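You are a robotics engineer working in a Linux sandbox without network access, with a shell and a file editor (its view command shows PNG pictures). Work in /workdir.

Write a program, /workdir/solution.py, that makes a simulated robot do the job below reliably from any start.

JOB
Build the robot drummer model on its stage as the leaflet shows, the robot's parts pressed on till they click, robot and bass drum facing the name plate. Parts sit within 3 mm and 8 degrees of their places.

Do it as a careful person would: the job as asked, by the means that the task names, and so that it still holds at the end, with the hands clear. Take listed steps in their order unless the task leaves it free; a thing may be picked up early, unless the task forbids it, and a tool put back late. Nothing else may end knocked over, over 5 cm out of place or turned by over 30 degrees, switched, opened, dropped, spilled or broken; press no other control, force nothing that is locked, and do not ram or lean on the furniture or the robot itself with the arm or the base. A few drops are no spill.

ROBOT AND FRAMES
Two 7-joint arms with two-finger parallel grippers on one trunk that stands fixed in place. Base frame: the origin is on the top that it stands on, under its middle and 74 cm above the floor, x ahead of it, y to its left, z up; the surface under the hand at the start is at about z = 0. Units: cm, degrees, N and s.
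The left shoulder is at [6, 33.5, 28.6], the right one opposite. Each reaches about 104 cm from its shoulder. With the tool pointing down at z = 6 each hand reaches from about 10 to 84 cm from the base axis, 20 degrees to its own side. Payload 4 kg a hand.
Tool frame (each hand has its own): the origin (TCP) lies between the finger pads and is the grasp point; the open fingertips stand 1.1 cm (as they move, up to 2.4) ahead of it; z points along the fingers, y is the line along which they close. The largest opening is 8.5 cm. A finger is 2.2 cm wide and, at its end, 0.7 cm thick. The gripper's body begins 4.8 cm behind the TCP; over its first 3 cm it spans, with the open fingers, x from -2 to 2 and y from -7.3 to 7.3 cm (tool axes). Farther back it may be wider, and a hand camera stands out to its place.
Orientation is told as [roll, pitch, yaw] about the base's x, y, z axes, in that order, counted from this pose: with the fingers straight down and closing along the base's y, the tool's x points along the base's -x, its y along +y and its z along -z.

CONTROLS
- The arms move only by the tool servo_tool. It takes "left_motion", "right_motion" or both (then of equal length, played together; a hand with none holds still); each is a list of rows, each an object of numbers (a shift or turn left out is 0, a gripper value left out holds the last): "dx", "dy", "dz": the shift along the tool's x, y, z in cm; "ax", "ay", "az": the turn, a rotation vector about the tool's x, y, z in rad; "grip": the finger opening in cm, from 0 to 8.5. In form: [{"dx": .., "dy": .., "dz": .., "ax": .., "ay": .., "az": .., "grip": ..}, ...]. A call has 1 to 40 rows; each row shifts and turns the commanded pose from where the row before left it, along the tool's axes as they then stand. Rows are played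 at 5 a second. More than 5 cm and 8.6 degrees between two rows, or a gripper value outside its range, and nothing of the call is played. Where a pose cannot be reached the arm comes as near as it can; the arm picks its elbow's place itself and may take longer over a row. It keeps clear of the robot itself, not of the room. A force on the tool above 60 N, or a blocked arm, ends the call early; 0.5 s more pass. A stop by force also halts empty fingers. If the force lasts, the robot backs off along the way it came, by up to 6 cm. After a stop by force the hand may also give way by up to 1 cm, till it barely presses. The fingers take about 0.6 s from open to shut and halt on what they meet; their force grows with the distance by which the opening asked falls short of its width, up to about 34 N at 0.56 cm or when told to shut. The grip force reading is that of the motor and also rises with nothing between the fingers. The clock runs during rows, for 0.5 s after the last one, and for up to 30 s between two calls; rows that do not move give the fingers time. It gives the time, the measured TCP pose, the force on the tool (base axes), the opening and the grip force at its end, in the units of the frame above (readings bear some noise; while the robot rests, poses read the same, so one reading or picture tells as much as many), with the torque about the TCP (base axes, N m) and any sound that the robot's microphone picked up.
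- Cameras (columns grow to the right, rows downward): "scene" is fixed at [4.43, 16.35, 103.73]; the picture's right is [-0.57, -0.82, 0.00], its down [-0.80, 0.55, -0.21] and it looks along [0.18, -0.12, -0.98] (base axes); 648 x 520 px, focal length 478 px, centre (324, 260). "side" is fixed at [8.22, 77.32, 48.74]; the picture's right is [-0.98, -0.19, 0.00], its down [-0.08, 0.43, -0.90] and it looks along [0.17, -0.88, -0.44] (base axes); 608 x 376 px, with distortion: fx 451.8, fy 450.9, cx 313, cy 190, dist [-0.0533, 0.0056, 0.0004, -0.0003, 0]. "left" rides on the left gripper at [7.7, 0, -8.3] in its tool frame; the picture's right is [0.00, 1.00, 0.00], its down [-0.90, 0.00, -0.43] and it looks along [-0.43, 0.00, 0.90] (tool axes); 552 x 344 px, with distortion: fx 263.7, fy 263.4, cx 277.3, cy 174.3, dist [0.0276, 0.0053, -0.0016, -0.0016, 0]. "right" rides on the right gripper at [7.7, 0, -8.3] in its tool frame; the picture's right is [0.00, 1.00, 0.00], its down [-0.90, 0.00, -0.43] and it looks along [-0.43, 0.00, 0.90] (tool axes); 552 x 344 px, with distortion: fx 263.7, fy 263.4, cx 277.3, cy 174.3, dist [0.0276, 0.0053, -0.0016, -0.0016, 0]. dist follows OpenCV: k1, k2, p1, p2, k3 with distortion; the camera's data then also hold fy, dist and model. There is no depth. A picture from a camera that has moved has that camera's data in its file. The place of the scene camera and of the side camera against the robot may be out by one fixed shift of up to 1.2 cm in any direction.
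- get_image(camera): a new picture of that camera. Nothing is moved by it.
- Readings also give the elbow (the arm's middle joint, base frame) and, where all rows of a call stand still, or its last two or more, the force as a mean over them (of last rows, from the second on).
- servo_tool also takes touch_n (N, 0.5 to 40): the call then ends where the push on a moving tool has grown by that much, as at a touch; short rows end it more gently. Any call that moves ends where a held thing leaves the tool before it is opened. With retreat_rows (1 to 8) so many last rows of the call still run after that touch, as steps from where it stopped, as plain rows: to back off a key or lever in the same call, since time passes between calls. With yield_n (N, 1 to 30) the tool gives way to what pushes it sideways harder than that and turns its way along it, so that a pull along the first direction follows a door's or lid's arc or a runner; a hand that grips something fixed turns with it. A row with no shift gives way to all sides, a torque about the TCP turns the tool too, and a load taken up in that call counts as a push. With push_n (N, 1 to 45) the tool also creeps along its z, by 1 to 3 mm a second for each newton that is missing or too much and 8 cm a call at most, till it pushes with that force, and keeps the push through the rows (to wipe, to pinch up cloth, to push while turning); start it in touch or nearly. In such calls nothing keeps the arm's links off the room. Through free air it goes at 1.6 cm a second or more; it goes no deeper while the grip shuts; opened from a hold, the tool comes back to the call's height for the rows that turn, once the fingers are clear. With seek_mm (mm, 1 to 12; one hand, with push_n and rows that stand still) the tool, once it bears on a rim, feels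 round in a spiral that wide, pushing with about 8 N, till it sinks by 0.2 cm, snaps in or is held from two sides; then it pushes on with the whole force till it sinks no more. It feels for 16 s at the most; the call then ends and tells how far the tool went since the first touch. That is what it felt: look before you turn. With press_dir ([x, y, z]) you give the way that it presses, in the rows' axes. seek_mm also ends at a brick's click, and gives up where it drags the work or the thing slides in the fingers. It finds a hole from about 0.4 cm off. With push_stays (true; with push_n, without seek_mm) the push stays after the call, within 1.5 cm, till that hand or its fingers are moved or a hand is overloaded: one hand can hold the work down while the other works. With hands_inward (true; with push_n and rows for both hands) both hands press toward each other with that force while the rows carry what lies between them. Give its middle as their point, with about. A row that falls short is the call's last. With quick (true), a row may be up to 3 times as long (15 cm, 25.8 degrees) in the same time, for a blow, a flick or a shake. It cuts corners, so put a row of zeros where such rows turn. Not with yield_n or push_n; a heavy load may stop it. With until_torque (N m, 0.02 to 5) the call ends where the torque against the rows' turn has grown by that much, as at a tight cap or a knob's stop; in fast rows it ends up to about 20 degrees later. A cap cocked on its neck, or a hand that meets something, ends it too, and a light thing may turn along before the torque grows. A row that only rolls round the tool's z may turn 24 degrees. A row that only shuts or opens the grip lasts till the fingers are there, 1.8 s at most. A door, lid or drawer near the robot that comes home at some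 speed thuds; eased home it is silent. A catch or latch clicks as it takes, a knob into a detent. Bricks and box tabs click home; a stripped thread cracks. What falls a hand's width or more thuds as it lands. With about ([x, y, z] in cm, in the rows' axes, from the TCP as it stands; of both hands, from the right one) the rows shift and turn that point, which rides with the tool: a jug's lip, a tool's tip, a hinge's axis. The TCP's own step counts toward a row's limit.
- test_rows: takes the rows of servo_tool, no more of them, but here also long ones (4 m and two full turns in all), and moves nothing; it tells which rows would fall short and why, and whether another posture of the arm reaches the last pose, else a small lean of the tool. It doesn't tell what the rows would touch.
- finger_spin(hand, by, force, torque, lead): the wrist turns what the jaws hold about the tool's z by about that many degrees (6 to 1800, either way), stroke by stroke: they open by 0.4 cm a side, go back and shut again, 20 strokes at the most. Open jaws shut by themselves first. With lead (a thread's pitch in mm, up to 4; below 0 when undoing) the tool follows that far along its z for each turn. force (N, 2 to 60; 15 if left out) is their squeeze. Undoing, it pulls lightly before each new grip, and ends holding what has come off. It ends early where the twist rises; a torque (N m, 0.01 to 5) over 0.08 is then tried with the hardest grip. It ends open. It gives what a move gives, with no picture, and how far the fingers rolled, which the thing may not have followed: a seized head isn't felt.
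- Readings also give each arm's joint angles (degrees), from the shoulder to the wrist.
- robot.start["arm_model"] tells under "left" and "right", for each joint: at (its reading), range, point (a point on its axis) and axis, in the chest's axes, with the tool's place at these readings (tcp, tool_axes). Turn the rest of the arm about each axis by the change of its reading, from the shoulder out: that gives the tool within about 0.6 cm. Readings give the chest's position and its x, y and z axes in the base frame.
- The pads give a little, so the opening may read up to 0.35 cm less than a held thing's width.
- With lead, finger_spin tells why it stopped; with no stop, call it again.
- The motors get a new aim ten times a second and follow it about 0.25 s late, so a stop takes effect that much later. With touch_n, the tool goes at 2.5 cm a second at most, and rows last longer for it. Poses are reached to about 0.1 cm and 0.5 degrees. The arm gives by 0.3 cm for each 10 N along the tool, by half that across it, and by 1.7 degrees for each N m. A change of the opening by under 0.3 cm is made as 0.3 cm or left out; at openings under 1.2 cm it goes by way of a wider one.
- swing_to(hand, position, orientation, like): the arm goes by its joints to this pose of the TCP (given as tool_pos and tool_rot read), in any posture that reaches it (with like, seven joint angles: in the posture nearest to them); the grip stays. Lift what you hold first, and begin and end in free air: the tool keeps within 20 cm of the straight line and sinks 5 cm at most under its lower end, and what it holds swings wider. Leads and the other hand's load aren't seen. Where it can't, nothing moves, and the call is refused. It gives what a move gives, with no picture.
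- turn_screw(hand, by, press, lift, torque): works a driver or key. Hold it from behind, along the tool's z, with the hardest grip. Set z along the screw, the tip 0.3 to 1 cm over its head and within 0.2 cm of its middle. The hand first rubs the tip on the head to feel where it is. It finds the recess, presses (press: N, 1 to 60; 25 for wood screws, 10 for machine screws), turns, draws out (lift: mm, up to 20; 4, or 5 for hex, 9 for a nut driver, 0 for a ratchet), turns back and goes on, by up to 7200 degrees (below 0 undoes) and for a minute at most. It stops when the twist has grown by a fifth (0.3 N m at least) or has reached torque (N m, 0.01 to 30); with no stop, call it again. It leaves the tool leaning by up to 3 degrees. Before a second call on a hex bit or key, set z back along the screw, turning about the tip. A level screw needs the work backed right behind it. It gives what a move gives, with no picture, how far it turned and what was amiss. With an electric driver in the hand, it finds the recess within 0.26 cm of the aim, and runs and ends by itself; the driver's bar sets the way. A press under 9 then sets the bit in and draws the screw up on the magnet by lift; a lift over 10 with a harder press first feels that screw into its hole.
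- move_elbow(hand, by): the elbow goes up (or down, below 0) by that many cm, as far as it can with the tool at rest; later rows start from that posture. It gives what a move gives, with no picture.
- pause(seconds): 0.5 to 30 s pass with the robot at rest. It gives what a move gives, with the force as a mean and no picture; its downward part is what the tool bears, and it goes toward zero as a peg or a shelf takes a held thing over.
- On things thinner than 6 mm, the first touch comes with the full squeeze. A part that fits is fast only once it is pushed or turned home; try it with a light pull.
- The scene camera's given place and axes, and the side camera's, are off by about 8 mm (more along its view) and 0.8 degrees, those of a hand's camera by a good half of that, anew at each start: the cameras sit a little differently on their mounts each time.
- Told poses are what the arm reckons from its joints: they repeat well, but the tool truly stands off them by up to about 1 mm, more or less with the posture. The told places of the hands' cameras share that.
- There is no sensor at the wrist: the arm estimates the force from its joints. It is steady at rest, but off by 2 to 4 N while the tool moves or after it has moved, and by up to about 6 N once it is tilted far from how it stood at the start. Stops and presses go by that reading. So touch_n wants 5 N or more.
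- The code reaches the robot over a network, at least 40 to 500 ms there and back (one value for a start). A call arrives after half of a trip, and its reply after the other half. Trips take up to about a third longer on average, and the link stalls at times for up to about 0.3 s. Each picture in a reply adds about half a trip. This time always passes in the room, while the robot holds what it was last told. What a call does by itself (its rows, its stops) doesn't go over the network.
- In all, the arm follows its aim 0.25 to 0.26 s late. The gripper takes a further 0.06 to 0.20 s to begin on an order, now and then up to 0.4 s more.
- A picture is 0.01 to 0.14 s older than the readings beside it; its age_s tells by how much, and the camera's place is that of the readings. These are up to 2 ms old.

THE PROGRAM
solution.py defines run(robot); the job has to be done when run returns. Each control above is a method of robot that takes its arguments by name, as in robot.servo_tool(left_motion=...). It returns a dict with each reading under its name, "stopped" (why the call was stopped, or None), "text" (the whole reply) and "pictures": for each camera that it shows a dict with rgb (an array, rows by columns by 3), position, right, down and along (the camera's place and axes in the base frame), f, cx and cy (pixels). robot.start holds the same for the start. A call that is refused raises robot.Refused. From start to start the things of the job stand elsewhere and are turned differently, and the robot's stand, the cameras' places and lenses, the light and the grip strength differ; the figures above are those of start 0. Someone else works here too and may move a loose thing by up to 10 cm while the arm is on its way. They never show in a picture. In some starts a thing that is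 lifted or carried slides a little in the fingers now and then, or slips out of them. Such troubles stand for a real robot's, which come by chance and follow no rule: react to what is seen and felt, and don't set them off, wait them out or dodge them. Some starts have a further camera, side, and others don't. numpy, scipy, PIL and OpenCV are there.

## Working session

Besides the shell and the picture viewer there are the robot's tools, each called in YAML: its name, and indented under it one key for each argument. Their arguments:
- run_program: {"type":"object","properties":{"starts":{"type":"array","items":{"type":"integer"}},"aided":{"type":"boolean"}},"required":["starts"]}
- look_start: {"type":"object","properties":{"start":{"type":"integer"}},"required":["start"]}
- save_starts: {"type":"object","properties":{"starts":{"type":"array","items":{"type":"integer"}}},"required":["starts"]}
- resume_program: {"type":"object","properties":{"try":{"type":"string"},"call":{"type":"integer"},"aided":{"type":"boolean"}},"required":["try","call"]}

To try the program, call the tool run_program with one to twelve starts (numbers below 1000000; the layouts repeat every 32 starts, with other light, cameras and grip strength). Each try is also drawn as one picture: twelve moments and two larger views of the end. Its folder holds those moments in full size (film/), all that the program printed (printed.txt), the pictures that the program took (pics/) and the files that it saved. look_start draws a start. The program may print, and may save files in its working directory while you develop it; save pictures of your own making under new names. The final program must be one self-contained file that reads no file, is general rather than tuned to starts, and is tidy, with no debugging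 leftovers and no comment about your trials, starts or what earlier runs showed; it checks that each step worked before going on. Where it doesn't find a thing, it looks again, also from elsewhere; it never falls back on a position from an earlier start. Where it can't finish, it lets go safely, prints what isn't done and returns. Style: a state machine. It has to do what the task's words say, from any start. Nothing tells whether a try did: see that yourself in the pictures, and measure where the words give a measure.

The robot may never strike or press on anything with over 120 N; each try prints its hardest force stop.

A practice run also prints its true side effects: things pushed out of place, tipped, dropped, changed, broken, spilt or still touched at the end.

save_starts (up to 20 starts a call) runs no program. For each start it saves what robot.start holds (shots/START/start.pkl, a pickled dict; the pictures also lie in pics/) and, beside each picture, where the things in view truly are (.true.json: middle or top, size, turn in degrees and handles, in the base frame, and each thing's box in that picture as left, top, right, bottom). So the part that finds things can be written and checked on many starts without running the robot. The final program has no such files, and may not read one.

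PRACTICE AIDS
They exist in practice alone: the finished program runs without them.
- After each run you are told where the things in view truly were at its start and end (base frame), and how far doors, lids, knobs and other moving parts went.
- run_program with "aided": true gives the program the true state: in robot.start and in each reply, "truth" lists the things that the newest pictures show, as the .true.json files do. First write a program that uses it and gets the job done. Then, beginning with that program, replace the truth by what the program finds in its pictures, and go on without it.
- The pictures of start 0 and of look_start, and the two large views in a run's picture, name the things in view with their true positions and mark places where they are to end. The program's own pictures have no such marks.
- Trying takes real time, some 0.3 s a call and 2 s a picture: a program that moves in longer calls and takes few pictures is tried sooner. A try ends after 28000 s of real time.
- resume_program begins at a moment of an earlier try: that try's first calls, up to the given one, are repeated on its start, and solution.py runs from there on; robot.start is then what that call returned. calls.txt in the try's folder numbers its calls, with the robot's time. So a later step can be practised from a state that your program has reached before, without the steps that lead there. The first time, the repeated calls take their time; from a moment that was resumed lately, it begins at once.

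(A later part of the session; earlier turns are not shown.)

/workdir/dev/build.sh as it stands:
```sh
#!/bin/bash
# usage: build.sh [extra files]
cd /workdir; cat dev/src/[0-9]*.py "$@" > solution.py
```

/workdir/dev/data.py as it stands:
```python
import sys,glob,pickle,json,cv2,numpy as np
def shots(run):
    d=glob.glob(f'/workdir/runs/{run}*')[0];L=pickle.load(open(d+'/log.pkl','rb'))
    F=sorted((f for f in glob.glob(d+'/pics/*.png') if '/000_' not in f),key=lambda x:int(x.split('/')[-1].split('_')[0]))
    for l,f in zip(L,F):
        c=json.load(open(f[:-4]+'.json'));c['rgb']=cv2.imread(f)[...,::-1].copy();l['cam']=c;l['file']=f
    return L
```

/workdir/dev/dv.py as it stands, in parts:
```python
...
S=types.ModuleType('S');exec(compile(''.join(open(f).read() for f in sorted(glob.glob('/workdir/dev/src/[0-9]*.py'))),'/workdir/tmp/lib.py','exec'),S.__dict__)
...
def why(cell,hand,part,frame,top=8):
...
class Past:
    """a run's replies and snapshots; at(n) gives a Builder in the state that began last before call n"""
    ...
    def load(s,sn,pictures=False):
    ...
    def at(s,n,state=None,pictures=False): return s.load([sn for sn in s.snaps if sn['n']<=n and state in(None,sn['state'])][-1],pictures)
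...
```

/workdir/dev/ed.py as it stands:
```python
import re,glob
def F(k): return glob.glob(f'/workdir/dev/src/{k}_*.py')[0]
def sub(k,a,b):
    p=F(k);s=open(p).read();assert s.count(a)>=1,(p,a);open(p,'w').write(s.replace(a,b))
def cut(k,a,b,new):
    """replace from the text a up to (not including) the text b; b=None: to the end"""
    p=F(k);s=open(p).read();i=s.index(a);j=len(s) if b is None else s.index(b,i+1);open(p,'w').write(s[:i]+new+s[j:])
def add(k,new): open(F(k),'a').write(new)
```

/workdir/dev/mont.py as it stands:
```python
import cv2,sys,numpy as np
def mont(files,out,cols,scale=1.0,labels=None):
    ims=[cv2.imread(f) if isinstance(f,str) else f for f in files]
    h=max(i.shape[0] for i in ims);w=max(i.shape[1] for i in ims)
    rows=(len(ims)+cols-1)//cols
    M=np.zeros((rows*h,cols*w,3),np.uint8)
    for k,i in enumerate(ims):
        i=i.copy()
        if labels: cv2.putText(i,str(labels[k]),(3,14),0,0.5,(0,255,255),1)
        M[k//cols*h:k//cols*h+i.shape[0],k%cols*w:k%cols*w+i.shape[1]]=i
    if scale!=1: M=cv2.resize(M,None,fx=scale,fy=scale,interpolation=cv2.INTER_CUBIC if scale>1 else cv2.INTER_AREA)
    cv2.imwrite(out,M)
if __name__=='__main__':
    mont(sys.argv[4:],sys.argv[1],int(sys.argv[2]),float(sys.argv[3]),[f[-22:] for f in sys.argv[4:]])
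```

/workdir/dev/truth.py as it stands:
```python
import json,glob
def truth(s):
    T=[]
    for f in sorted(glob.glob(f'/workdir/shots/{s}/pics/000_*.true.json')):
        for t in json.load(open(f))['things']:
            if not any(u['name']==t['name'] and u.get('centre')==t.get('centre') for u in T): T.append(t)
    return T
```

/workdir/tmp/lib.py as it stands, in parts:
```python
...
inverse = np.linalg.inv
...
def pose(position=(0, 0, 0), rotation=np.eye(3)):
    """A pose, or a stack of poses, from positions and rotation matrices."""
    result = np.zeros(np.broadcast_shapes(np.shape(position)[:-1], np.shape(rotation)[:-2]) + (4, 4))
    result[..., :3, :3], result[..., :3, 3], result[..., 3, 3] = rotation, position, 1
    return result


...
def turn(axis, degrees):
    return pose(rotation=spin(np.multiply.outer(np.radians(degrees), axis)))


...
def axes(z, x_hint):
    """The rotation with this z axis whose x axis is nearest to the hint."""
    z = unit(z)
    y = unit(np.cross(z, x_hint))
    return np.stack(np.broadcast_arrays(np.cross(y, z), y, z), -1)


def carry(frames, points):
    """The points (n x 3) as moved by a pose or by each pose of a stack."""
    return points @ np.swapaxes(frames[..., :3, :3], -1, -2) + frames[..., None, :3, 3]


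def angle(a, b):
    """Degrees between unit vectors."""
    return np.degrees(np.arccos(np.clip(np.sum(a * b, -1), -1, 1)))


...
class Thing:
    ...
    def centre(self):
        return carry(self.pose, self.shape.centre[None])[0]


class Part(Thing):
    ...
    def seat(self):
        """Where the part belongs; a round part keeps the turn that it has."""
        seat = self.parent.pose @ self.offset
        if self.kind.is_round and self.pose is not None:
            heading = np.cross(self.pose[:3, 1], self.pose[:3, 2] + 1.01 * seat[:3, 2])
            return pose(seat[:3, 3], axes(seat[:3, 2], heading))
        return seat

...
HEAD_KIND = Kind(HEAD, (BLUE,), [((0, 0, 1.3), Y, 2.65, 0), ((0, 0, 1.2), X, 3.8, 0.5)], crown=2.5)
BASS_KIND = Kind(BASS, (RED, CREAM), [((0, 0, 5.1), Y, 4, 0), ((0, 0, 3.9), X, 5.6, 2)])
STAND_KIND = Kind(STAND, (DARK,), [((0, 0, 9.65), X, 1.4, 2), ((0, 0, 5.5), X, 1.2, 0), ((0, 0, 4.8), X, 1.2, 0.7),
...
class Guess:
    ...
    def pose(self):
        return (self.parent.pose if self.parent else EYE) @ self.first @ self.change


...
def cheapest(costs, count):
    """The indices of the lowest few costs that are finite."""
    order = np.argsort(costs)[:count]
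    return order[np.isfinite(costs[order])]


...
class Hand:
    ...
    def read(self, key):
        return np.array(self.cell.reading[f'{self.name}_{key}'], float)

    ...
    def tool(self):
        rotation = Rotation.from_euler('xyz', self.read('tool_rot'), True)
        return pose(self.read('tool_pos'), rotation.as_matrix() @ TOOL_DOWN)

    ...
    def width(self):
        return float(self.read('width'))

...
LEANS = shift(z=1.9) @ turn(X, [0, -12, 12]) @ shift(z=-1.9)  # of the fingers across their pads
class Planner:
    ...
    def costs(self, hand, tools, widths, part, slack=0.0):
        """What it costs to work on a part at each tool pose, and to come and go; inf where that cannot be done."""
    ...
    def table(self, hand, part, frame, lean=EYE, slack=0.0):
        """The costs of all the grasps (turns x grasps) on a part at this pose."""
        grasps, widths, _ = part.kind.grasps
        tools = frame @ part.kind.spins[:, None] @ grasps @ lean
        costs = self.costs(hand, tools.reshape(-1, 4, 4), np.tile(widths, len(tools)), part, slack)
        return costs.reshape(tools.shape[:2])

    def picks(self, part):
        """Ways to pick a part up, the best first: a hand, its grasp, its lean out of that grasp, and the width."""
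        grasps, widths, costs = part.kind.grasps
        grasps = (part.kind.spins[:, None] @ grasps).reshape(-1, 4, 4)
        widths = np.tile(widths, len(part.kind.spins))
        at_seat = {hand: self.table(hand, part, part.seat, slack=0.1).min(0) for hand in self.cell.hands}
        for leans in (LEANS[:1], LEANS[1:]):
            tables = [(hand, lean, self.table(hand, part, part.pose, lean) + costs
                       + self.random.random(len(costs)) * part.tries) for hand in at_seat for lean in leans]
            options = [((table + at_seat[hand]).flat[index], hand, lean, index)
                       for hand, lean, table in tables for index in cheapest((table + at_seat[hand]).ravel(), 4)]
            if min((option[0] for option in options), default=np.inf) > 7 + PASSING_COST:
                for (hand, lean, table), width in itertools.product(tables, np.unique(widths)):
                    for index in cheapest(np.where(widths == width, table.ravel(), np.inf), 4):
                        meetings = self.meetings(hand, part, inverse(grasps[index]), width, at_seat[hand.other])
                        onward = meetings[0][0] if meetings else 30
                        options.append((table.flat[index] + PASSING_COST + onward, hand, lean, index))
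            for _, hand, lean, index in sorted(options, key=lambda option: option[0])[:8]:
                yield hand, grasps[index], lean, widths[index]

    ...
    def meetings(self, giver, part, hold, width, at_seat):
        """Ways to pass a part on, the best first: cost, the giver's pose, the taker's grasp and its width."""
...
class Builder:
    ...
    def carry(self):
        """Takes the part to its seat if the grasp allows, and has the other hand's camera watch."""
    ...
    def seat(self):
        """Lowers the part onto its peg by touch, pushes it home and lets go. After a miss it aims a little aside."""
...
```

```bash
cd /workdir; n=$(grep -n "FIND bass drum" runs/035_start1156/log.txt | head -1 | cut -d: -f1); sed -n "$n,+90p" runs/035_start1156/log.txt | grep -v "confirm [a-z' ]*\(cymbal\|tom\|stand\) True" | cut -c1-150 | head -50; cat dev/src/35_search.py; grep -n "def bass\|^BASS" -A14 dev/src/21_parts.py | head -30
```

```text
 677 #324 FIND bass drum left
 677 #324 PICK bass drum left
 686 #327    refine True 0.55 [ 0.1   0.01 -0.02 -0.05 -1.86  0.06]
 692 #330    grip left at [42.86 22.43  0.96] g [0.   0.   6.07] [ 0.  0. -1.] w 4.00/4.00 tilt 1
 694 #331 CARRY bass drum left
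 694 #332    load True 0.43 [ 0.09 -0.03 -0.05  0.41  0.75  0.53]
 702 #334    stop left row 12 (left hand): the held thing left the tool; the commanded pose is now the measured o [39.28 21.59 12.57] [ 0.6 -0.3  0. ]
 702 #334   !! the left arm was stopped: stopped in row 12 (left hand): the held thing left the tool; the commanded pose is now the measured one
 702 #334 RECOVER bass drum left
 702 #336    measure 2 [0.23 0.23] stage [ 0. -0. -0.]
 729 #348    measure 3 [0.82 0.82] stage [ 0.03  0.02 -0.06]
 729 #348 FIND bass drum left
 754 #356    confirm bass drum True 0.37 True [ 39.85  20.54   2.92  55.69 -87.16 -87.16]
 754 #356 PICK bass drum left
 754 #356 SHOVE bass drum left
 773 #361 FIND bass drum left
 785 #369    confirm bass drum True 0.38 False [  39.48   17.53    2.86   17.29 -118.11 -118.31]
 795 #372    confirm bass drum True 0.37 True [ 41.72  19.37   2.89  52.96 -90.11 -90.12]
 795 #372 PICK bass drum left
 795 #372 SHOVE bass drum left
 828 #383 FIND bass drum left
 852 #395    confirm bass drum True 0.16 True [ 43.41  21.6    3.    54.72 -88.4  -87.86]
 852 #395 PICK bass drum left
 852 #395 SHOVE bass drum left
 884 #403 FIND bass drum left
 907 #410    confirm bass drum True 0.32 True [ 45.64  20.96   2.92  58.29 -84.79 -84.63]
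 907 #410 PICK bass drum left
 907 #410 SHOVE bass drum left
 931 #417 FIND bass drum left
 982 #438    confirm bass drum True 0.47 True [ 46.    23.03   2.95  69.03 -70.8  -70.71]
 982 #438 PICK bass drum left
 982 #438 SHOVE bass drum left
1002 #443 FIND bass drum left
1011 #449    confirm bass drum True 0.32 True [ 48.08  22.11   2.88  65.06 -75.99 -76.43]
1011 #449 PICK bass drum left
1011 #449 SHOVE bass drum left
1040 #456 FIND bass drum left
1058 #463    confirm bass drum True 0.50 True [ 48.16  24.08   2.9   73.83 -61.92 -62.23]
1058 #463 PICK bass drum left
1058 #463 SHOVE bass drum left
1080 #468 FIND bass drum left
1099 #475    confirm bass drum True 0.16 True [ 50.58  25.15   2.89  76.36 -56.77 -57.58]
1099 #475 PICK bass drum left
1099 #475 SHOVE bass drum left
1131 #483 FIND bass drum left
1161 #497    confirm bass drum True 0.41 True [ 50.31  23.83   2.86  75.07 -58.48 -58.78]
1161 #497 PICK bass drum left
1161 #497 SHOVE bass drum left
1186 #503 FIND bass drum left
1214 #515    confirm bass drum True 0.41 False [ 51.39  19.49   2.99  56.75 -85.32 -84.84]
# --------------------------------------------------------------------------------------------- search


class Sight:
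    """A picture set against the known solids: how far it sees, and how much each pixel speaks for each colour."""

    def __init__(self, picture, solids):
        self.picture, camera, size = picture, picture.camera, tuple(picture.size)
        self.eye = camera[:3, 3]
        self.lens = np.c_[np.diag([picture.focal] * 2 + [0])[:, :2], (*picture.middle + 0.5, 1)] @ inverse(camera)[:3]
        coarse = cv2.resize(picture.classes, None, fx=0.25, fy=0.25, interpolation=cv2.INTER_AREA)
        rows, columns = np.mgrid[:coarse.shape[0], :coarse.shape[1]] * 4 + 1.5
        slopes = (np.c_[columns.ravel(), rows.ravel()] - picture.middle) / picture.focal
        rays = np.c_[slopes, np.ones(rows.size)] @ camera[:3, :3].T
        depth, known = np.full(len(rays), 500.0), np.zeros((len(rays), 8))
        for shape, frame in (*picture.screens, *solids):
            towards = carry(frame, shape.centre[None])[0] - self.eye
            near = np.flatnonzero(length(np.cross(rays, towards)) < (shape.radius + 0.2) * length(rays))
            hits = shape.hits(carry(inverse(frame), self.eye[None]), rays[near] @ frame[:3, :3])
            nearest = hits.min(0) < depth[near]
            depth[near[nearest]] = hits.min(0)[nearest]
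            known[near[nearest]] = SHOWS_AS[shape.colours[hits.argmin(0)[nearest]]]
        ground = ndimage.gaussian_filter(np.float32(coarse), (10, 10, 0))
        ground[..., [BLUE, RED, YELLOW]] = 0
        ground = 0.84 * ground / (ground.sum(-1, keepdims=True) + 1) + 0.02
        ground = np.maximum(ground, ndimage.maximum_filter(known.reshape(ground.shape), (3, 3, 1)))
        classes = np.float32(picture.classes)
        usual = np.einsum('ijk,ijk->ij', classes, cv2.resize(np.float32(ground), size))
        odds = classes @ np.float32(SHOWS_AS.T) / usual[..., None]
        self.evidence = np.int8(30 * np.log(odds)).reshape(-1, len(SHOWS_AS))
        depth = ndimage.minimum_filter(depth.reshape(rows.shape), 2)
        self.depth = np.float16(cv2.resize(depth, size, interpolation=cv2.INTER_NEAREST)).ravel()

    def spots(self, frames, points):
        """Where each point at each pose falls in the picture, the index of its pixel, and whether it is in sight."""
        width, height = self.picture.size.tolist()
        lenses = np.float32(self.lens @ frames)
        u, v, depth = np.moveaxis(lenses[..., :3] @ np.swapaxes(np.float32(points), -1, -2) + lenses[..., 3:], -2, 0)
        u, v = u / np.maximum(depth, 1), v / np.maximum(depth, 1)
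        seen = (depth > 3) & (u > 0) & (u < width) & (v > 0) & (v < height)
        pixels = (np.int32(v) * width + np.int32(u)) * seen
        return (u, v), pixels, seen & (depth < self.depth[pixels] + np.float32(0.6))

    def lookup(self, frames, points):
        return self.spots(frames, points)[1:]


def likeness(shape, frames, sights, count=260):
    """The evidence of colours and edges for the shape at each pose, judged from so many points."""
    points, colours = shape.skin[0][:count], shape.colours[shape.skin[2][:count]]
    strokes, lengths = shape.sketches
    strokes = strokes[:, :12 + count // 7]
    total = np.zeros(len(frames))
    for sight in sights:
        towards = np.einsum('ij,ijk->ik', sight.eye - frames[:, :3, 3], frames[:, :3, :3]) - shape.centre
        lines, nearness = (towards @ SIGHT_LINES.T).argmax(1), 20 / np.maximum(length(towards), 12)
        pixels, seen = sight.lookup(frames, points)
        evidence = shape.exposure[lines, :count] * seen * sight.evidence[pixels, colours]
        total += nearness ** 2 * 260 / 30 * evidence.mean(1)
        (u, v), pixels, seen = sight.spots(frames, strokes[lines].reshape(len(frames), -1, 3))
        slant = (u[:, 1::2] - u[:, ::2] - 1j * (v[:, 1::2] - v[:, ::2])) ** 2
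        agreement = (sight.picture.edges[pixels[:, ::2]] * slant).real / (np.abs(slant) + 1e-6)
        total += nearness * lengths[lines] * ((agreement - 0.05) * seen[:, ::2]).mean(1)
    return total


def facing(sights, point):
    """The nearest few of the sights that show a point."""
    showing = [sight for sight in sights if sight.lookup(EYE, point[None])[1][0]]
    return sorted(showing, key=lambda sight: length(sight.eye - point))[:7]


def climb(score, frames, pivot, shifts, turns, random, rounds=5, tries=16):
    """Improves each pose by ever smaller random moves about a pivot in its frame. Returns them, the best first."""
    spread = np.r_[np.ones(3) * shifts, np.ones(3) * np.radians(turns)]
    for shrink in 0.72 ** np.arange(rounds):
        moves = random.normal(size=(len(frames), tries, 6)) * shrink * spread
        moves *= random.random(moves.shape) < 0.6
        moves[:, 0] = 0
        trials = frames[:, None] @ pose(pivot) @ from_motion(moves) @ pose(-np.array(pivot))
        scores = score(trials.reshape(-1, 4, 4)).reshape(len(frames), tries)
        frames, scores = trials[np.arange(len(frames)), scores.argmax(1)], scores.max(1)
    return frames[np.argsort(-scores)], -np.sort(-scores)


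def find_sheet(sights, colours, x, y, plane, starts, random):
    """Slides a rectangle of these colours, given in a plane of its frame, to where the pictures show it.

    Returns its pose and how well the colours inside and just outside it agree, from -1 to 1.
    """
    grid = random.uniform((x[0] - 3, y[0] - 3, 0), (x[1] + 3, y[1] + 3, 0), (700, 3))
    signs = np.where((grid[:, 0] > x[0]) & (grid[:, 0] < x[1]) & (grid[:, 1] > y[0]) & (grid[:, 1] < y[1]), 1, -1)
    points = carry(plane, grid)
    shares = [sight.picture.classes[..., colours].sum(-1, dtype=np.int16).ravel() for sight in sights]

    def score(frames):
        total = views = 0
        for sight, share in zip(sights, shares):
            pixels, seen = sight.lookup(frames, points)
            total = total + (share[pixels] / np.float32(128) - 1) * seen
            views = views + seen
        return total / (views + 0.3) @ signs / len(signs)

    starts = starts[np.argsort(-score(starts))[:5]]
    frames, scores = climb(score, starts, (0, 0, 0), (2.5, 2.5, 0), (0, 0, 6), random, rounds=9)
    return frames[0], scores[0]


def blobs(sights, keys, solids):
    """For each key, a tuple of colours: the places that show those colours from all sides, the surest first."""
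    grid = np.moveaxis(np.mgrid[-5:64:0.6, -54:54:0.6, 0.5:10:0.6], 0, -1)
    points = grid.reshape(-1, 3)
    total, views = np.zeros((len(keys), len(points)), np.float32), np.zeros(len(points), np.float32)
    for sight in sights:
        pixels, seen = sight.lookup(EYE, points)
        views += seen
        for row, key in zip(total, keys):
            row += sight.evidence[:, key].max(1)[pixels] * seen
    found = {}
    for row, key in zip(total / 30 / (views + 1), keys):
        hot = np.flatnonzero((row > 0.7) & (views > 1))
        for shape, frame in solids:
            hot = hot[shape.distance(carry(inverse(frame), points[hot])) > 0.35]
        solid = np.zeros_like(row)
        solid[hot] = row[hot]
        hot = hot[np.argsort(-(ndimage.uniform_filter(solid.reshape(grid.shape[:3]), 3).ravel() + solid)[hot])]
        found[key] = apart(points[hot], 16)
    return found


def apart(points, count):
    """The first few of the points that are not over one another."""
    kept = []
    while len(points) and len(kept) < count:
        kept.append(points[0])
        points = points[length(points[:, :2] - points[0, :2]) > 3]
    return kept


63:BASS = Shape(block(DARK, (-2, 2), (-1.8, 1.8), (0, 1.1), 0.17),
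64-             hoop(RED, 2.7, (-1.73, 1.73)), hoop(RED, 2.68, (2, 2.002)),
65-             hoop(STEEL, 2.78, (-2, -1.73)), hoop(STEEL, 2.78, (1.73, 2)),
66-             hoop(CREAM, 2.68, (-2.002, -2)), hoop(DARK, 1.17, (-2.004, -2.002)), hoop(YELLOW, 0.39, (-2.006, -2.004)),
67-             disc(STEEL, 0.25, (6.6, 7.4)),
68-             block(STEEL, (-3.2, 3.2), (-0.55, 0.55), (7.4, 7.8)),
69-             *mirrored(round_peg(2.6, 0, 7.8)))
70-STAND = Shape(*pedestal(1.39), disc(STEEL, 0.24, (1.1, 10.75)),
71-              disc(DARK, 0.58, (4.5, 6.5)), disc(DARK, 0.7, (9.4, 9.9)))
72-STAGE_MARKS = Shape(block(YELLOW, (-3.55, 3.55), (-9.51, -9.5), (0.25, 1.25)),
73-                    square_peg(0, 5.8, 1.6), square_peg(0, -5.2, 1.6),
74-                    *mirrored(round_peg(6.6, 2.8, 1.6), round_peg(9.8, -5.2, 1.6)))
75-STAGE_SLAB = Shape(block(DARK, (-12.5, 12.5), (-9.5, 9.5), (0, 1.6), 0.45))
76-STAGE_FLOOR = Shape(*STAGE_SLAB.pieces,
77-                    block(BROWN, (-11.8, 11.8), (-8.8, 8.8), (1.6, 1.602)),
```

```bash
cd /workdir && cat > tmp/g3.py <<'E'
from dv import *
import collections
P=Past('035_start1156');b=P.at(356);sc=b.scene
for p in sc.parts:
    if p.name in('left arm',"small cymbal's stand"): continue
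    G,W,C=p.kind.grasps
    print(p.name,[(tuple(g[0]),g[2],int(((W==g[2])&(np.abs(G[:,:3,1]@g[1])>.9)&(np.abs(np.einsum('ij,ij->i',G[:,:3,3]-g[0],G[:,:3,0]))<.01)).sum())) for g in p.kind.grips])
why(b.cell,b.cell.hands[0],b.part,b.part.pose)
E
dev/py tmp/g3.py; sed -n 1,62p dev/src/21_parts.py; grep -n "def gap" -A12 dev/src/20_models.py; grep -n "def gripper" -B8 -A24 dev/src/*.py | cut -d- -f3- | cut -c1-130
```

```text
legs [((0, 0, 4), 3.6, 306), ((0, -2.4, 3.95), 3.5, 342), ((0, 0, 0.6), 2.4, 186), ((0, -1.2, 3.95), 4.8, 78), ((0, -2.9, 2.25), 4.5, 284)]
torso [((0, 0, 2.9), 2.85, 380), ((0, 0, 1.1), 2.85, 380), ((0, 0, 0.5), 4, 198), ((2.2, 0, 2), 4, 160), ((-2.2, 0, 2), 4, 160)]
right arm [((0, -2.9, 0.65), 1.2, 290), ((0, 0.3, 0.78), 1.55, 302), ((0, 0.3, 0.78), 1.5, 360), ((0, -2.2, 0.63), 1.25, 164)]
head [((0, 0, 1.3), 2.65, 360), ((0, 0, 1.2), 3.8, 360)]
snare drum [((0, 0, 4.25), 4.4, 120), ((0, 0, 4.4), 4.4, 120), ((0, 0, -0.2), 3.0, 70)]
floor tom [((0, 0, 3.2), 4.6, 64), ((0, 0, 4.7), 4.6, 118), ((0, 0, -0.2), 3.0, 36)]
bass drum [((0, 0, 5.1), 4, 330), ((0, 0, 3.9), 5.6, 74)]
large tom [((0, 0, 2.3), 4, 120), ((0, 0, 3.0), 4, 120), ((0, 0, -0.2), 2, 18)]
small tom [((0, 0, 1.9000000000000001), 3.0, 120), ((0, 0, 2.2), 3.0, 120), ((0, 0, -0.2), 2, 34)]
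large cymbal's stand [((0, 0, 9.65), 1.4, 86), ((0, 0, 5.5), 1.2, 88), ((0, 0, 4.8), 1.2, 88), ((0, 0, 0.6), 2.8, 87)]
large cymbal [((0, 0, 1.25), 1.3, 10), ((0, 0, 0.1), 5.8, 104)]
small cymbal [((0, 0, 1.25), 1.3, 10), ((0, 0, 0.1), 4.2, 104)]
left tilt ok 2 reach ok 0
def drum(radius, bottom, top, *foot):
    return Shape(disc(RED, radius - 0.09, (bottom + 0.24, top - 0.2)),
                 disc(STEEL, radius, (bottom, bottom + 0.24)),
                 disc(STEEL, radius, (top - 0.2, top)),
                 disc(RED, radius - 0.12, (bottom - 0.002, bottom)),
                 disc(SHINE, radius, (top, top + 0.002)),
                 disc(CREAM, radius - 0.11, (top + 0.002, top + 0.004)), *foot)


def pedestal(radius):
    return disc(STEEL, radius, (0, 1.1)), disc(SHINE, radius, (1.1, 1.102))


def cymbal(radius):
    return Shape(disc(YELLOW, radius, (0.08, 0.35), 1.04),
                 disc(YELLOW, 1.04, (0.35, 0.8), 0.65),
                 disc(YELLOW, 0.65, (0.8, 1.6)))


def hoop(colour, radius, y):
    return rod(colour, (0, y[0], 3.9), (0, y[1], 3.9), radius)


def square_peg(x, y, z):
    return block(STEEL, (x - 0.25, x + 0.25), (y - 0.25, y + 0.25), (z, z + PEG))


def round_peg(x, y, z):
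    return disc(STEEL, 0.24, (z, z + PEG), at=(x, y))


# A part's origin is the mouth of its socket, its z is up and its front faces -y.
PEG = 0.9
LEGS = Shape(block(BLUE, (-1.8, 1.8), (-1.2, 1.2), (3.4, 4.6), 0.22),
             square_peg(0, 0, 4.6),
             block(DARK, (-1.2, 1.2), (-1.2, 1.2), (0, 1.2), 0.15),
             disc(DARK, 1.7, (2.8, 3.45)),
             disc(STEEL, 0.4, (1.2, 2.8)),
             *mirrored(block(BLUE, (0.55, 1.75), (-3.6, -1.2), (3.4, 4.5), 0.27),
                       block(STEEL, (0.65, 1.55), (-3.57, -2.6), (0.7, 3.5), 0.2),
                       block(YELLOW, (0.45, 1.85), (-4.6, -2.4), (0, 0.8), 0.24)))
TORSO = Shape(block(BLUE, (-2, 2), (-1.4, 1.4), (0, 4), 0.32),
              block(PANEL, (-1.3, 1.3), (-1.43, -1.4), (1.2, 3.1)),
              disc(DARK, 0.8, (4, 4.4)),
              square_peg(0, 0, 4.4),
              *mirrored(block(DARK, (2, 3.9), (-0.7, 0.7), (2, 2.4), 0.08), square_peg(3.2, 0, 2.4)))
ARM = Shape(block(BLUE, (-0.75, 0.75), (-0.75, 0.75), (0, 1.55), 0.26),
            block(STEEL, (-0.45, 0.45), (-2.2, -0.75), (0, 1.05), 0.2),
            block(BLUE, (-0.6, 0.6), (-3.4, -2.2), (0, 1.25), 0.28),
            block(YELLOW, (-0.5, 0.5), (-4.28, -3.4), (0, 1.18), 0.27),
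            rod(BROWN, (0, -3.85, 0.85), (0, -5.8, 2.8), 0.15))
HEAD = Shape(block(BLUE, (-1.4, 1.4), (-1.3, 1.3), (0, 2.45), 0.31),
             block(PANEL, (-1.1, 1.1), (-1.33, -1.3), (0.4, 1.9)),
             *mirrored(rod(DARK, (1.4, 0, 1.2), (1.88, 0, 1.2), 0.79),
                       rod(YELLOW, (0.55, -1.33, 1.35), (0.55, -1.36, 1.35), 0.3),
                       rod(DARK, (1.76, 0, 1.7), (1.55, 0, 2.46), 0.15),
                       rod(DARK, (1.55, 0, 2.46), (0.87, 0, 2.8), 0.15),
                       rod(DARK, (0.87, 0, 2.8), (0, 0, 2.89), 0.15)))
SNARE = drum(2.2, 3.6, 4.88, *pedestal(1.5), disc(STEEL, 0.24, (1.1, 3.6)))
FLOOR_TOM = drum(2.3, 1.2, 5.2, disc(STEEL, 1.5, (0, 1.2)))
LARGE_TOM = drum(2, 1.1, 3.5, disc(STEEL, 1, (0, 1.1)))
SMALL_TOM = drum(1.5, 1.1, 2.7, disc(STEEL, 1, (0, 1.1)))
SPARE = 1.5  # how much wider than a part the fingers open to take it


def fingertip_reach(width):
    """How far the fingertips stand ahead of the TCP at this opening."""
    return np.sqrt(5.75 ** 2 - (width / 2 - 0.57) ** 2) - 3.3


dev/src/20_models.py:12:def gripper(width):
    return gripper_shape(round(min(float(width), OPEN), 1))


@functools.cache
dev/src/20_models.py:17:def gripper_shape(width):
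    def prism(half, *outline):
        return Piece(DARK, [(x, y, z) for x in (-half, half) for y, z in outline])

    y, z, shut = width / 2, fingertip_reach(width), 1 - width / OPEN
    knuckle = (6.8 - 0.65 * shut ** 2, -8.7 + 2.5 * shut)
    finger = (block(DARK, (-1.1, 1.1), (y, y + 0.8), (z - 3.75, z)),
              prism(0.8, (y + 0.7, z - 0.5), (y + 1.3, z - 0.9), (y + 1.4, z - 4), (y + 0.7, z - 4)),
              prism(1.35, (y + 0.2, z - 3.8), (y + 1.4, z - 3.1), (y + 3.1, z - 4.7), (y + 3.1, z - 5.6),
                    (y + 0.2, z - 5)),
              prism(1.95, (y + 0.15, z - 4.1), (y + 1.2, z - 3.8), (y + 1.5, z - 4.7), (2.2, -8), (0.7, -7.6)),
              prism(1.3, (y + 3.15, z - 5), knuckle, (knuckle[0] - 0.3, knuckle[1] - 0.7), (3, -9.2), (y + 1, z - 5)))
    return Shape(*mirrored(*finger, flip=(1, -1, 1)),
                 block(DARK, (-2, 2), (-3.7, 3.7), (-8, -6.3)),
                 disc(DARK, 3.9, (-16, -7.8)),
                 block(DARK, (-5.4, -3), (-1.5, 1.5), (-12.5, -8.5)),
                 block(DARK, (3, 9.8), (-2, 2), (-12.5, -7.6)),
                 block(GREY, (0, 7.5), (-4.6, 4.6), (-18, -14.5)))
```

```bash
cd /workdir && cat > tmp/e3.py <<'E'
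from ed import *
sub('22','((0, 0, 3.9), X, 5.6, 2)','((0, 0, 3.9), X, 5.45, 2)')
E
dev/py tmp/e3.py; cat > tmp/g4.py <<'E'
from dv import *
from scipy.spatial import ConvexHull
def rests(shape,round_):
    pts=np.vstack([p.points for p in shape.pieces]);h=ConvexHull(pts)
    vol=np.array([ConvexHull(p.points).volume for p in shape.pieces]);com=(np.array([p.points.mean(0) for p in shape.pieces])*vol[:,None]).sum(0)/vol.sum()
    out=[]
    for eq in h.equations:
        n=eq[:3];on=pts[np.abs(pts@n+eq[3])<.03];A=S.axes(n,S.X if abs(n[0])<.9 else S.Y)
        try: hh=ConvexHull((on@A)[:,:2])
        except Exception: continue
        m=-(hh.equations[:,:2]@(com@A)[:2]+hh.equations[:,2]).max()
        if m>(.02 if round_ else .08) and not any((abs(n[2]-o[2])<.03 if round_ else S.angle(n,o)<14 or S.angle(n*(-1,1,1),o)<14) for o in out): out.append(n)
    return [(n,pts) for n in out]
P=Past('034_start1117');rng=np.random.default_rng(0)
names=sys.argv[1:]
seen=set()
for sn in P.snaps:
    if sn['state']!='PICK': continue
    b=P.load(sn);part=b.part;sc=b.scene
    if part.name in seen or part.name not in names: continue
    seen.add(part.name)
    for o in sc.parts:
        if not o.seated and o is not part: o.pose=None
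    side=1 if part.pose[1,3]>0 else -1
    for n,pts in rests(part.shape,part.kind.is_round):
        res=[]
        for yaw in (0,90,180,270):
            R=S.turn(S.Z,yaw+20)@S.pose(rotation=S.axes(-n,S.X if abs(n[0])<.9 else S.Y).T)
            T=S.pose(np.array([36,side*24,0])-S.carry(R,part.shape.centre[None])[0]*(1,1,0))@R;T[2,3]=.9-S.carry(R,pts)[:,2].min();part.pose=T
            o=next(b.planner.picks(part),None)
            if o is None: res.append('NONE');continue
            hand,g,lean,w=o;at={h:b.planner.table(h,part,part.seat,slack=.1).min(0) for h in b.cell.hands}
            direct=np.isfinite(b.planner.costs(hand,part.seat@part.kind.spins@g,w,part,slack=.2)).any()
            res.append('%s%.1f'%('direct' if direct else 'pass' if b.planner.meetings(hand,part,S.inverse(g),w,at[hand.other]) else 'SETDOWN',w))
        print(part.name,'down',n,res,flush=True)
E
(dev/py tmp/g4.py legs torso "right arm" head > tmp/o1.txt 2>&1 &
dev/py tmp/g4.py "bass drum" "snare drum" "floor tom" "large tom" "small tom" "large cymbal's stand" "large cymbal" "small cymbal" > tmp/o2.txt 2>&1; wait); cat tmp/o1.txt tmp/o2.txt
```

```text
legs down [ 0.14  0.98 -0.13] ['direct3.6', 'direct3.6', 'direct3.6', 'direct3.5']
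legs down [-0.4   0.92 -0.06] ['direct3.5', 'pass4.5', 'direct3.5', 'direct3.5']
legs down [-0.52 -0.06  0.85] ['pass2.4', 'pass2.4', 'pass2.4', 'pass2.4']
legs down [0.   0.89 0.45] ['pass4.5', 'pass4.5', 'pass4.5', 'pass4.5']
legs down [ 0.   -0.96  0.26] ['pass2.4', 'pass3.6', 'pass3.6', 'pass2.4']
legs down [ 0.   -0.31  0.95] ['pass2.4', 'pass2.4', 'pass3.6', 'pass2.4']
legs down [-0. -0. -1.] ['direct3.6', 'direct3.6', 'direct3.6', 'direct3.6']
legs down [-1.    0.    0.01] ['direct4.8', 'pass4.5', 'pass4.5', 'pass4.5']
legs down [0.   0.74 0.67] ['pass4.5', 'pass2.4', 'pass4.5', 'pass4.5']
torso down [-0.  0.  1.] ['pass4.0', 'pass4.0', 'pass4.0', 'pass4.0']
torso down [-0.53 -0.    0.85] ['pass4.0', 'pass4.0', 'pass4.0', 'pass4.0']
torso down [ 0.7   0.   -0.72] ['direct2.9', 'direct2.9', 'direct2.9', 'direct2.9']
torso down [-0.  1. -0.] ['pass4.0', 'pass4.0', 'pass4.0', 'pass4.0']
torso down [-0. -0. -1.] ['direct2.9', 'direct2.9', 'direct2.9', 'direct2.9']
torso down [ 0. -1. -0.] ['pass4.0', 'pass4.0', 'pass4.0', 'pass4.0']
right arm down [-0.    0.21  0.98] ['pass1.5', 'pass1.5', 'pass1.5', 'pass1.5']
right arm down [-1.   -0.06 -0.  ] ['pass1.6', 'pass1.6', 'pass1.6', 'pass1.6']
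right arm down [ 0.  0. -1.] ['direct1.2', 'direct1.2', 'direct1.2', 'direct1.2']
right arm down [0. 1. 0.] ['direct1.2', 'direct1.2', 'direct1.2', 'direct1.2']
head down [ 1.   -0.02 -0.01] ['pass2.6', 'direct2.6', 'direct2.6', 'direct2.6']
head down [-0.79 -0.45 -0.41] ['direct2.6', 'direct2.6', 'direct2.6', 'direct2.6']
head down [-0.02 -1.   -0.03] ['pass3.8', 'pass3.8', 'pass3.8', 'pass3.8']
head down [-0.8  -0.47  0.37] ['pass2.6', 'pass2.6', 'pass2.6', 'direct2.6']
head down [-0.81  0.44  0.4 ] ['direct2.6', 'direct2.6', 'pass2.6', 'pass2.6']
head down [-0.92  0.12  0.36] ['direct2.6', 'pass2.6', 'pass2.6', 'SETDOWN2.6']
head down [-0.92 -0.15  0.37] ['pass2.6', 'pass2.6', 'direct2.6', 'SETDOWN2.6']
head down [0. 1. 0.] ['direct3.8', 'direct3.8', 'direct3.8', 'direct3.8']
head down [ 0.   -0.5   0.87] ['pass3.8', 'pass3.8', 'pass3.8', 'pass3.8']
head down [ 0.  0. -1.] ['direct2.6', 'direct3.8', 'direct2.6', 'direct2.6']
head down [-0.    0.5   0.87] ['pass3.8', 'pass3.8', 'pass3.8', 'pass3.8']
snare drum down [-0.73 -0.65 -0.19] ['direct4.4', 'direct4.4', 'direct4.4', 'direct4.4']
snare drum down [ 0. -0. -1.] ['direct4.4', 'direct4.4', 'direct4.4', 'direct4.4']
snare drum down [0. 0. 1.] ['pass3.0', 'pass3.0', 'pass3.0', 'pass3.0']
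floor tom down [ 0.98  0.21 -0.  ] ['direct4.6', 'direct4.6', 'direct4.6', 'direct4.6']
floor tom down [-0.  0.  1.] ['pass3.0', 'pass4.6', 'pass3.0', 'pass3.0']
floor tom down [-0.  0. -1.] ['direct4.6', 'direct4.6', 'direct4.6', 'direct4.6']
bass drum down [-0. -0. -1.] ['direct4.0', 'direct4.0', 'direct4.0', 'direct4.0']
bass drum down [ 0.97  0.   -0.22] ['SETDOWN4.0', 'SETDOWN4.0', 'SETDOWN4.0', 'SETDOWN4.0']
bass drum down [0. 0. 1.] ['pass5.5', 'pass5.5', 'pass5.5', 'pass5.5']
bass drum down [0. 1. 0.] ['pass5.5', 'pass5.5', 'pass5.5', 'pass5.5']
bass drum down [ 0. -1.  0.] ['pass5.5', 'pass5.5', 'pass5.5', 'pass5.5']
large tom down [-1.   -0.03 -0.  ] ['direct4.0', 'direct4.0', 'direct4.0', 'direct4.0']
large tom down [ 0.11  0.73 -0.67] ['direct4.0', 'direct4.0', 'direct4.0', 'direct4.0']
large tom down [ 0. -0. -1.] ['direct4.0', 'direct4.0', 'direct4.0', 'direct4.0']
large tom down [-0.  0.  1.] ['pass4.0', 'pass4.0', 'pass4.0', 'pass2.0']
small tom down [ 0.98  0.21 -0.  ] ['direct3.0', 'direct3.0', 'pass2.0', 'direct3.0']
small tom down [ 0.02 -0.    1.  ] ['pass2.0', 'pass2.0', 'pass2.0', 'pass2.0']
small tom down [ 0.13  0.9  -0.41] ['direct3.0', 'direct3.0', 'direct3.0', 'direct3.0']
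small tom down [ 0. -0. -1.] ['direct3.0', 'direct3.0', 'direct3.0', 'direct3.0']
large cymbal's stand down [-0.88  0.47  0.08] ['pass2.8', 'direct1.2', 'direct1.2', 'direct1.2']
large cymbal's stand down [-0. -0. -1.] ['direct1.2', 'direct1.2', 'direct1.2', 'direct1.2']
large cymbal's stand down [-0. -0.  1.] ['pass2.8', 'pass2.8', 'pass2.8', 'pass2.8']
large cymbal down [0.35 0.44 0.83] ['pass5.8', 'pass5.8', 'pass5.8', 'pass5.8']
large cymbal down [ 0.  0. -1.] ['direct1.3', 'direct1.3', 'direct1.3', 'direct1.3']
large cymbal down [-0.  0.  1.] ['pass5.8', 'pass5.8', 'pass5.8', 'pass5.8']
small cymbal down [-0.27  0.67  0.69] ['pass4.2', 'pass4.2', 'pass4.2', 'pass4.2']
small cymbal down [-0. -0. -1.] ['direct1.3', 'direct1.3', 'direct1.3', 'direct1.3']
small cymbal down [-0. -0.  1.] ['pass4.2', 'pass4.2', 'pass4.2', 'pass4.2']
```

```bash
cd /workdir && ls dev; cat dev/rec.py; cat dev/res*.py 2>/dev/null | head -60; cat > tmp/e4.py <<'E'
from ed import *
cut('60','    def picks(self, part):','            if min((option','''    def picks(self, part):
        """Ways to pick a part up, the best first: a hand, its grasp, its lean out of that grasp, and the width.

        The best grasps serve at the seat too. Others allow it to be passed on, or at least to be stood upright.
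        """
        grasps, widths, costs = part.kind.grasps
        tilts = angle(grasps[:, :3, 2], -Z)
        standing_up = np.where(tilts < 66, 20 + (tilts / 30) ** 2, np.inf)
        grasps = (part.kind.spins[:, None] @ grasps).reshape(-1, 4, 4)
        widths = np.tile(widths, len(part.kind.spins))
        at_seat = {hand: self.table(hand, part, part.seat, slack=0.1).min(0) for hand in self.cell.hands}
        for leans in (LEANS[:1], LEANS[1:]):
            tables = [(hand, lean, self.table(hand, part, part.pose, lean) + costs
                       + self.random.random(len(costs)) * part.tries) for hand in at_seat for lean in leans]
            options = []
            for hand, lean, table in tables:
                totals = (table + np.minimum(at_seat[hand], standing_up)).ravel()
                options += [(totals[index], hand, lean, index) for index in cheapest(totals, 4)]
''')
E
dev/py tmp/e4.py; cat > tmp/fix.py <<'E'
s=open('/workdir/tmp/g4.py').read()
s=s.replace("else 'SETDOWN',w))","else 'SETDOWN',w))\n            if 'SETD' in res[-1]:\n                hand.load=part;part.pose=hand.tool@S.inverse(g);hand.aim=hand.tool;r=b.planner.rests(hand);res[-1]+='(%s)'%(len(r) and round(S.angle((r[0]@hand.hold)[:3,2],S.Z)));hand.load=None")
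open('/workdir/tmp/g4.py','w').write(s)
E
python3 tmp/fix.py; (dev/py tmp/g4.py head torso "right arm" > tmp/o1.txt 2>&1 &
dev/py tmp/g4.py "bass drum" legs > tmp/o2.txt 2>&1; wait); cat tmp/o1.txt tmp/o2.txt | grep "bass\|SET\|NONE\|Err\|File"
```

```text
base0.py
bias.py
build.sh
cal0.py
cam.py
crop.py
data.py
devlib.py
dv.py
ed.py
fake.py
fake_run.py
kin0.py
lg.sh
lint.py
log.py
mkresume.py
mont.py
near.py
odd.sh
ortho.py
pm.py
pv.py
py
rec.py
sm.py
src
truth.py


# ---- dev only: records the robot's replies for offline replay
import pickle, time
class Recorder:
    def __init__(s, robot):
        s.robot=robot; s.start=robot.start; s.Refused=robot.Refused; s.f=open('replies.pkl','wb'); s.dump('start',{},robot.start,True); s.n=0
    def dump(s,name,k,r,keep):
        if isinstance(r,dict):
            r=dict(r);r['pictures']={c:{**p,'rgb':cv2.imencode('.png',np.uint8(p['rgb']))[1]} for c,p in (r.get('pictures') or {}).items() if keep}
        pickle.dump((name,k,r),s.f);s.f.flush()
    def __getattr__(s,name):
        def call(**k):
            s.n+=1
            try: r=getattr(s.robot,name)(**k)
            except s.Refused as e: s.dump(name,k,str(e),False);raise
            s.dump(name,k,r,name=='get_image');return r
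        return call
head down [-0.92  0.12  0.36] ['direct2.6', 'pass2.6', 'pass2.6', 'SETDOWN2.6(110)']
head down [-0.92 -0.15  0.37] ['pass2.6', 'pass2.6', 'direct2.6', 'SETDOWN2.6(100)']
bass drum down [-0. -0. -1.] ['direct4.0', 'direct4.0', 'direct4.0', 'direct4.0']
bass drum down [ 0.97  0.   -0.22] ['SETDOWN4.0(0)', 'SETDOWN4.0(0)', 'SETDOWN4.0(76)', 'SETDOWN4.0(0)']
bass drum down [0. 0. 1.] ['pass5.5', 'pass5.5', 'pass5.5', 'pass5.5']
bass drum down [0. 1. 0.] ['pass5.5', 'pass5.5', 'pass5.5', 'pass5.5']
bass drum down [ 0. -1.  0.] ['pass5.5', 'pass5.5', 'pass5.5', 'pass5.5']
```

```bash
cd /workdir && cat dev/mkresume.py; sed -n 350,358p runs/035_start1156/calls.txt | head -3
```

```text
"""mkresume.py RUN n : builds solution.py so that it goes on from the snapshot at call n of that run"""
from dv import *
import base64,zlib,os
run,n=sys.argv[1],int(sys.argv[2]);sn=[s for s in snaps(run) if s['n']==n][0];st=decode(replies(run)[0][2])
st['pictures']={c:{k:v for k,v in p.items() if k!='rgb'} for c,p in st['pictures'].items()}
blob=base64.b64encode(zlib.compress(pickle.dumps((sn,st)))).decode()
open('/workdir/tmp/resume.py','w').write(f'''

def run(robot):
    import base64,zlib
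    sn,st=pickle.loads(zlib.decompress(base64.b64decode("{blob}")))
    log=_logged();now=robot.start;rec=Recorder(robot)
    rec.start={{**st,'pictures':{{c:{{**p,'rgb':np.zeros((4,4,3),np.uint8)}} for c,p in st['pictures'].items()}}}}
    rec.f=open('replies.pkl','wb');rec.dump('start',{{}},rec.start,True)
    b=Builder(rec);sc=b.scene;vars(b).update(sn['builder']);b.part=None if sn['part'] is None else sc.parts[sn['part']]
    b.hand=next((h for h in b.cell.hands if h.name==sn['hand']),None);b.cell.reading=now
    for t,d in zip(b.cell.things,sn['things']): vars(t).update({{k:v for k,v in d.items() if k in('pose','seated','clicked','done','certain','tries')}})
    for h,d in zip(b.cell.hands,sn['hands']): vars(h).update(d);h.load=None if d['load'] is None else sc.parts[d['load']]
    for p in sc.parts: p.certain=False
    def first(): del b.survey;return State[sn['state']]
    b.survey=first
    b.run()
    log('END',b.setbacks,time.process_time())
    print('clock %.0f setbacks %d'%(b.cell.reading['clock'],b.setbacks))
''')
os.system('/workdir/dev/build.sh dev/rec.py dev/log.py tmp/resume.py');print('state',sn['state'])
350 738.6 s servo_tool
351 738.7 s get_image
352 741.9 s servo_tool
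```

```bash
cd /workdir && dev/py dev/mkresume.py 035_start1156 348
```

```text
state CHOOSE
```

resume_program:
  try: "035_start1156"
  call: 348

```text
start 1156: the program ran to its end; ended at 1514 s after 345 calls; force stops 0; side effects: none; picture: runs/036_start1156/film.png
truly, at the start (base frame, cm): model stage middle [37.3, 2.5, 2.2], turned -90.0 degrees; model bass drum middle [42.8, 22.5, 5.3], turned -90.0 degrees; small model tom middle [13.5, 20.2, 1.5], turned -14.0 degrees; large model tom middle [21.6, 47.1, 2.0], turned 1.0 degrees; model floor tom middle [43.3, 35.0, 3.5], turned -90.0 degrees; model snare drum middle [33.3, 28.5, 3.4], turned -90.0 degrees; model cymbal stand middle [33.3, 19.5, 6.3], turned -90.0 degrees; large model cymbal middle [10.1, 21.1, 0.8], turned 156.0 degrees; model cymbal stand middle [35.1, -12.9, 6.3], turned -5.0 degrees; small model cymbal middle [12.3, 5.0, 0.8], turned -132.0 degrees; seated robot legs middle [43.3, -30.5, 3.7], turned -90.0 degrees; robot torso middle [43.8, -22.0, 3.6], turned -90.0 degrees; robot arm middle [34.7, -36.5, 1.5], turned 1.0 degrees; robot arm middle [28.2, -24.0, 2.4], turned -90.0 degrees; robot head middle [14.5, -24.1, 1.3], turned 62.0 degrees; drummer leaflet middle [61.0, 4.7, 13.3], turned -90.0 degrees
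truly, at the end (base frame, cm): model stage middle [37.3, 2.5, 2.2], turned -90.0 degrees; model bass drum middle [32.2, 2.5, 6.9], turned -90.0 degrees; small model tom middle [32.2, -0.1, 11.7], turned 3.0 degrees; large model tom middle [32.2, 5.1, 12.1], turned 73.0 degrees; model floor tom middle [40.2, 9.1, 5.1], turned -110.0 degrees; model snare drum middle [40.1, -4.2, 5.0], turned -171.0 degrees; model cymbal stand middle [32.2, 12.3, 7.9], turned -157.0 degrees; large model cymbal middle [32.2, 12.3, 13.1], turned 136.0 degrees; model cymbal stand middle [32.1, -7.3, 7.9], turned -66.0 degrees; small model cymbal middle [32.1, -7.3, 13.1], turned -112.0 degrees; seated robot legs middle [41.7, 2.4, 5.3], turned -90.0 degrees; robot torso middle [43.1, 2.4, 9.8], turned -90.0 degrees; robot arm middle [40.5, -0.8, 11.0], turned -90.0 degrees; robot arm middle [40.6, 5.6, 11.0], turned -90.0 degrees; robot head middle [43.1, 2.4, 12.8], turned -90.0 degrees; teal band t-shirt middle [37.8, 61.9, 3.6], its own corners (two of the hem, then the upper outer ends) [[37.3, 69.8, 0.5], [38.1, 62.6, 0.5], [27.9, 57.0, 0.5], [45.4, 67.4, 0.5]], the middle of its top edge [35.4, 53.5, 0.9], 21% lying open
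truly, parts that move: seventh cooler louvre turns from 0 (shut) to 35 (open) degrees: 0 at the start, 0 to 0 on the way, 0 at the end; cooler swing button slides from 0 (shut) to 1 (open) mm: -0 at the start, -0 to -0 on the way, -0 at the end
The drummer is built.
clock 1514 setbacks 1
```

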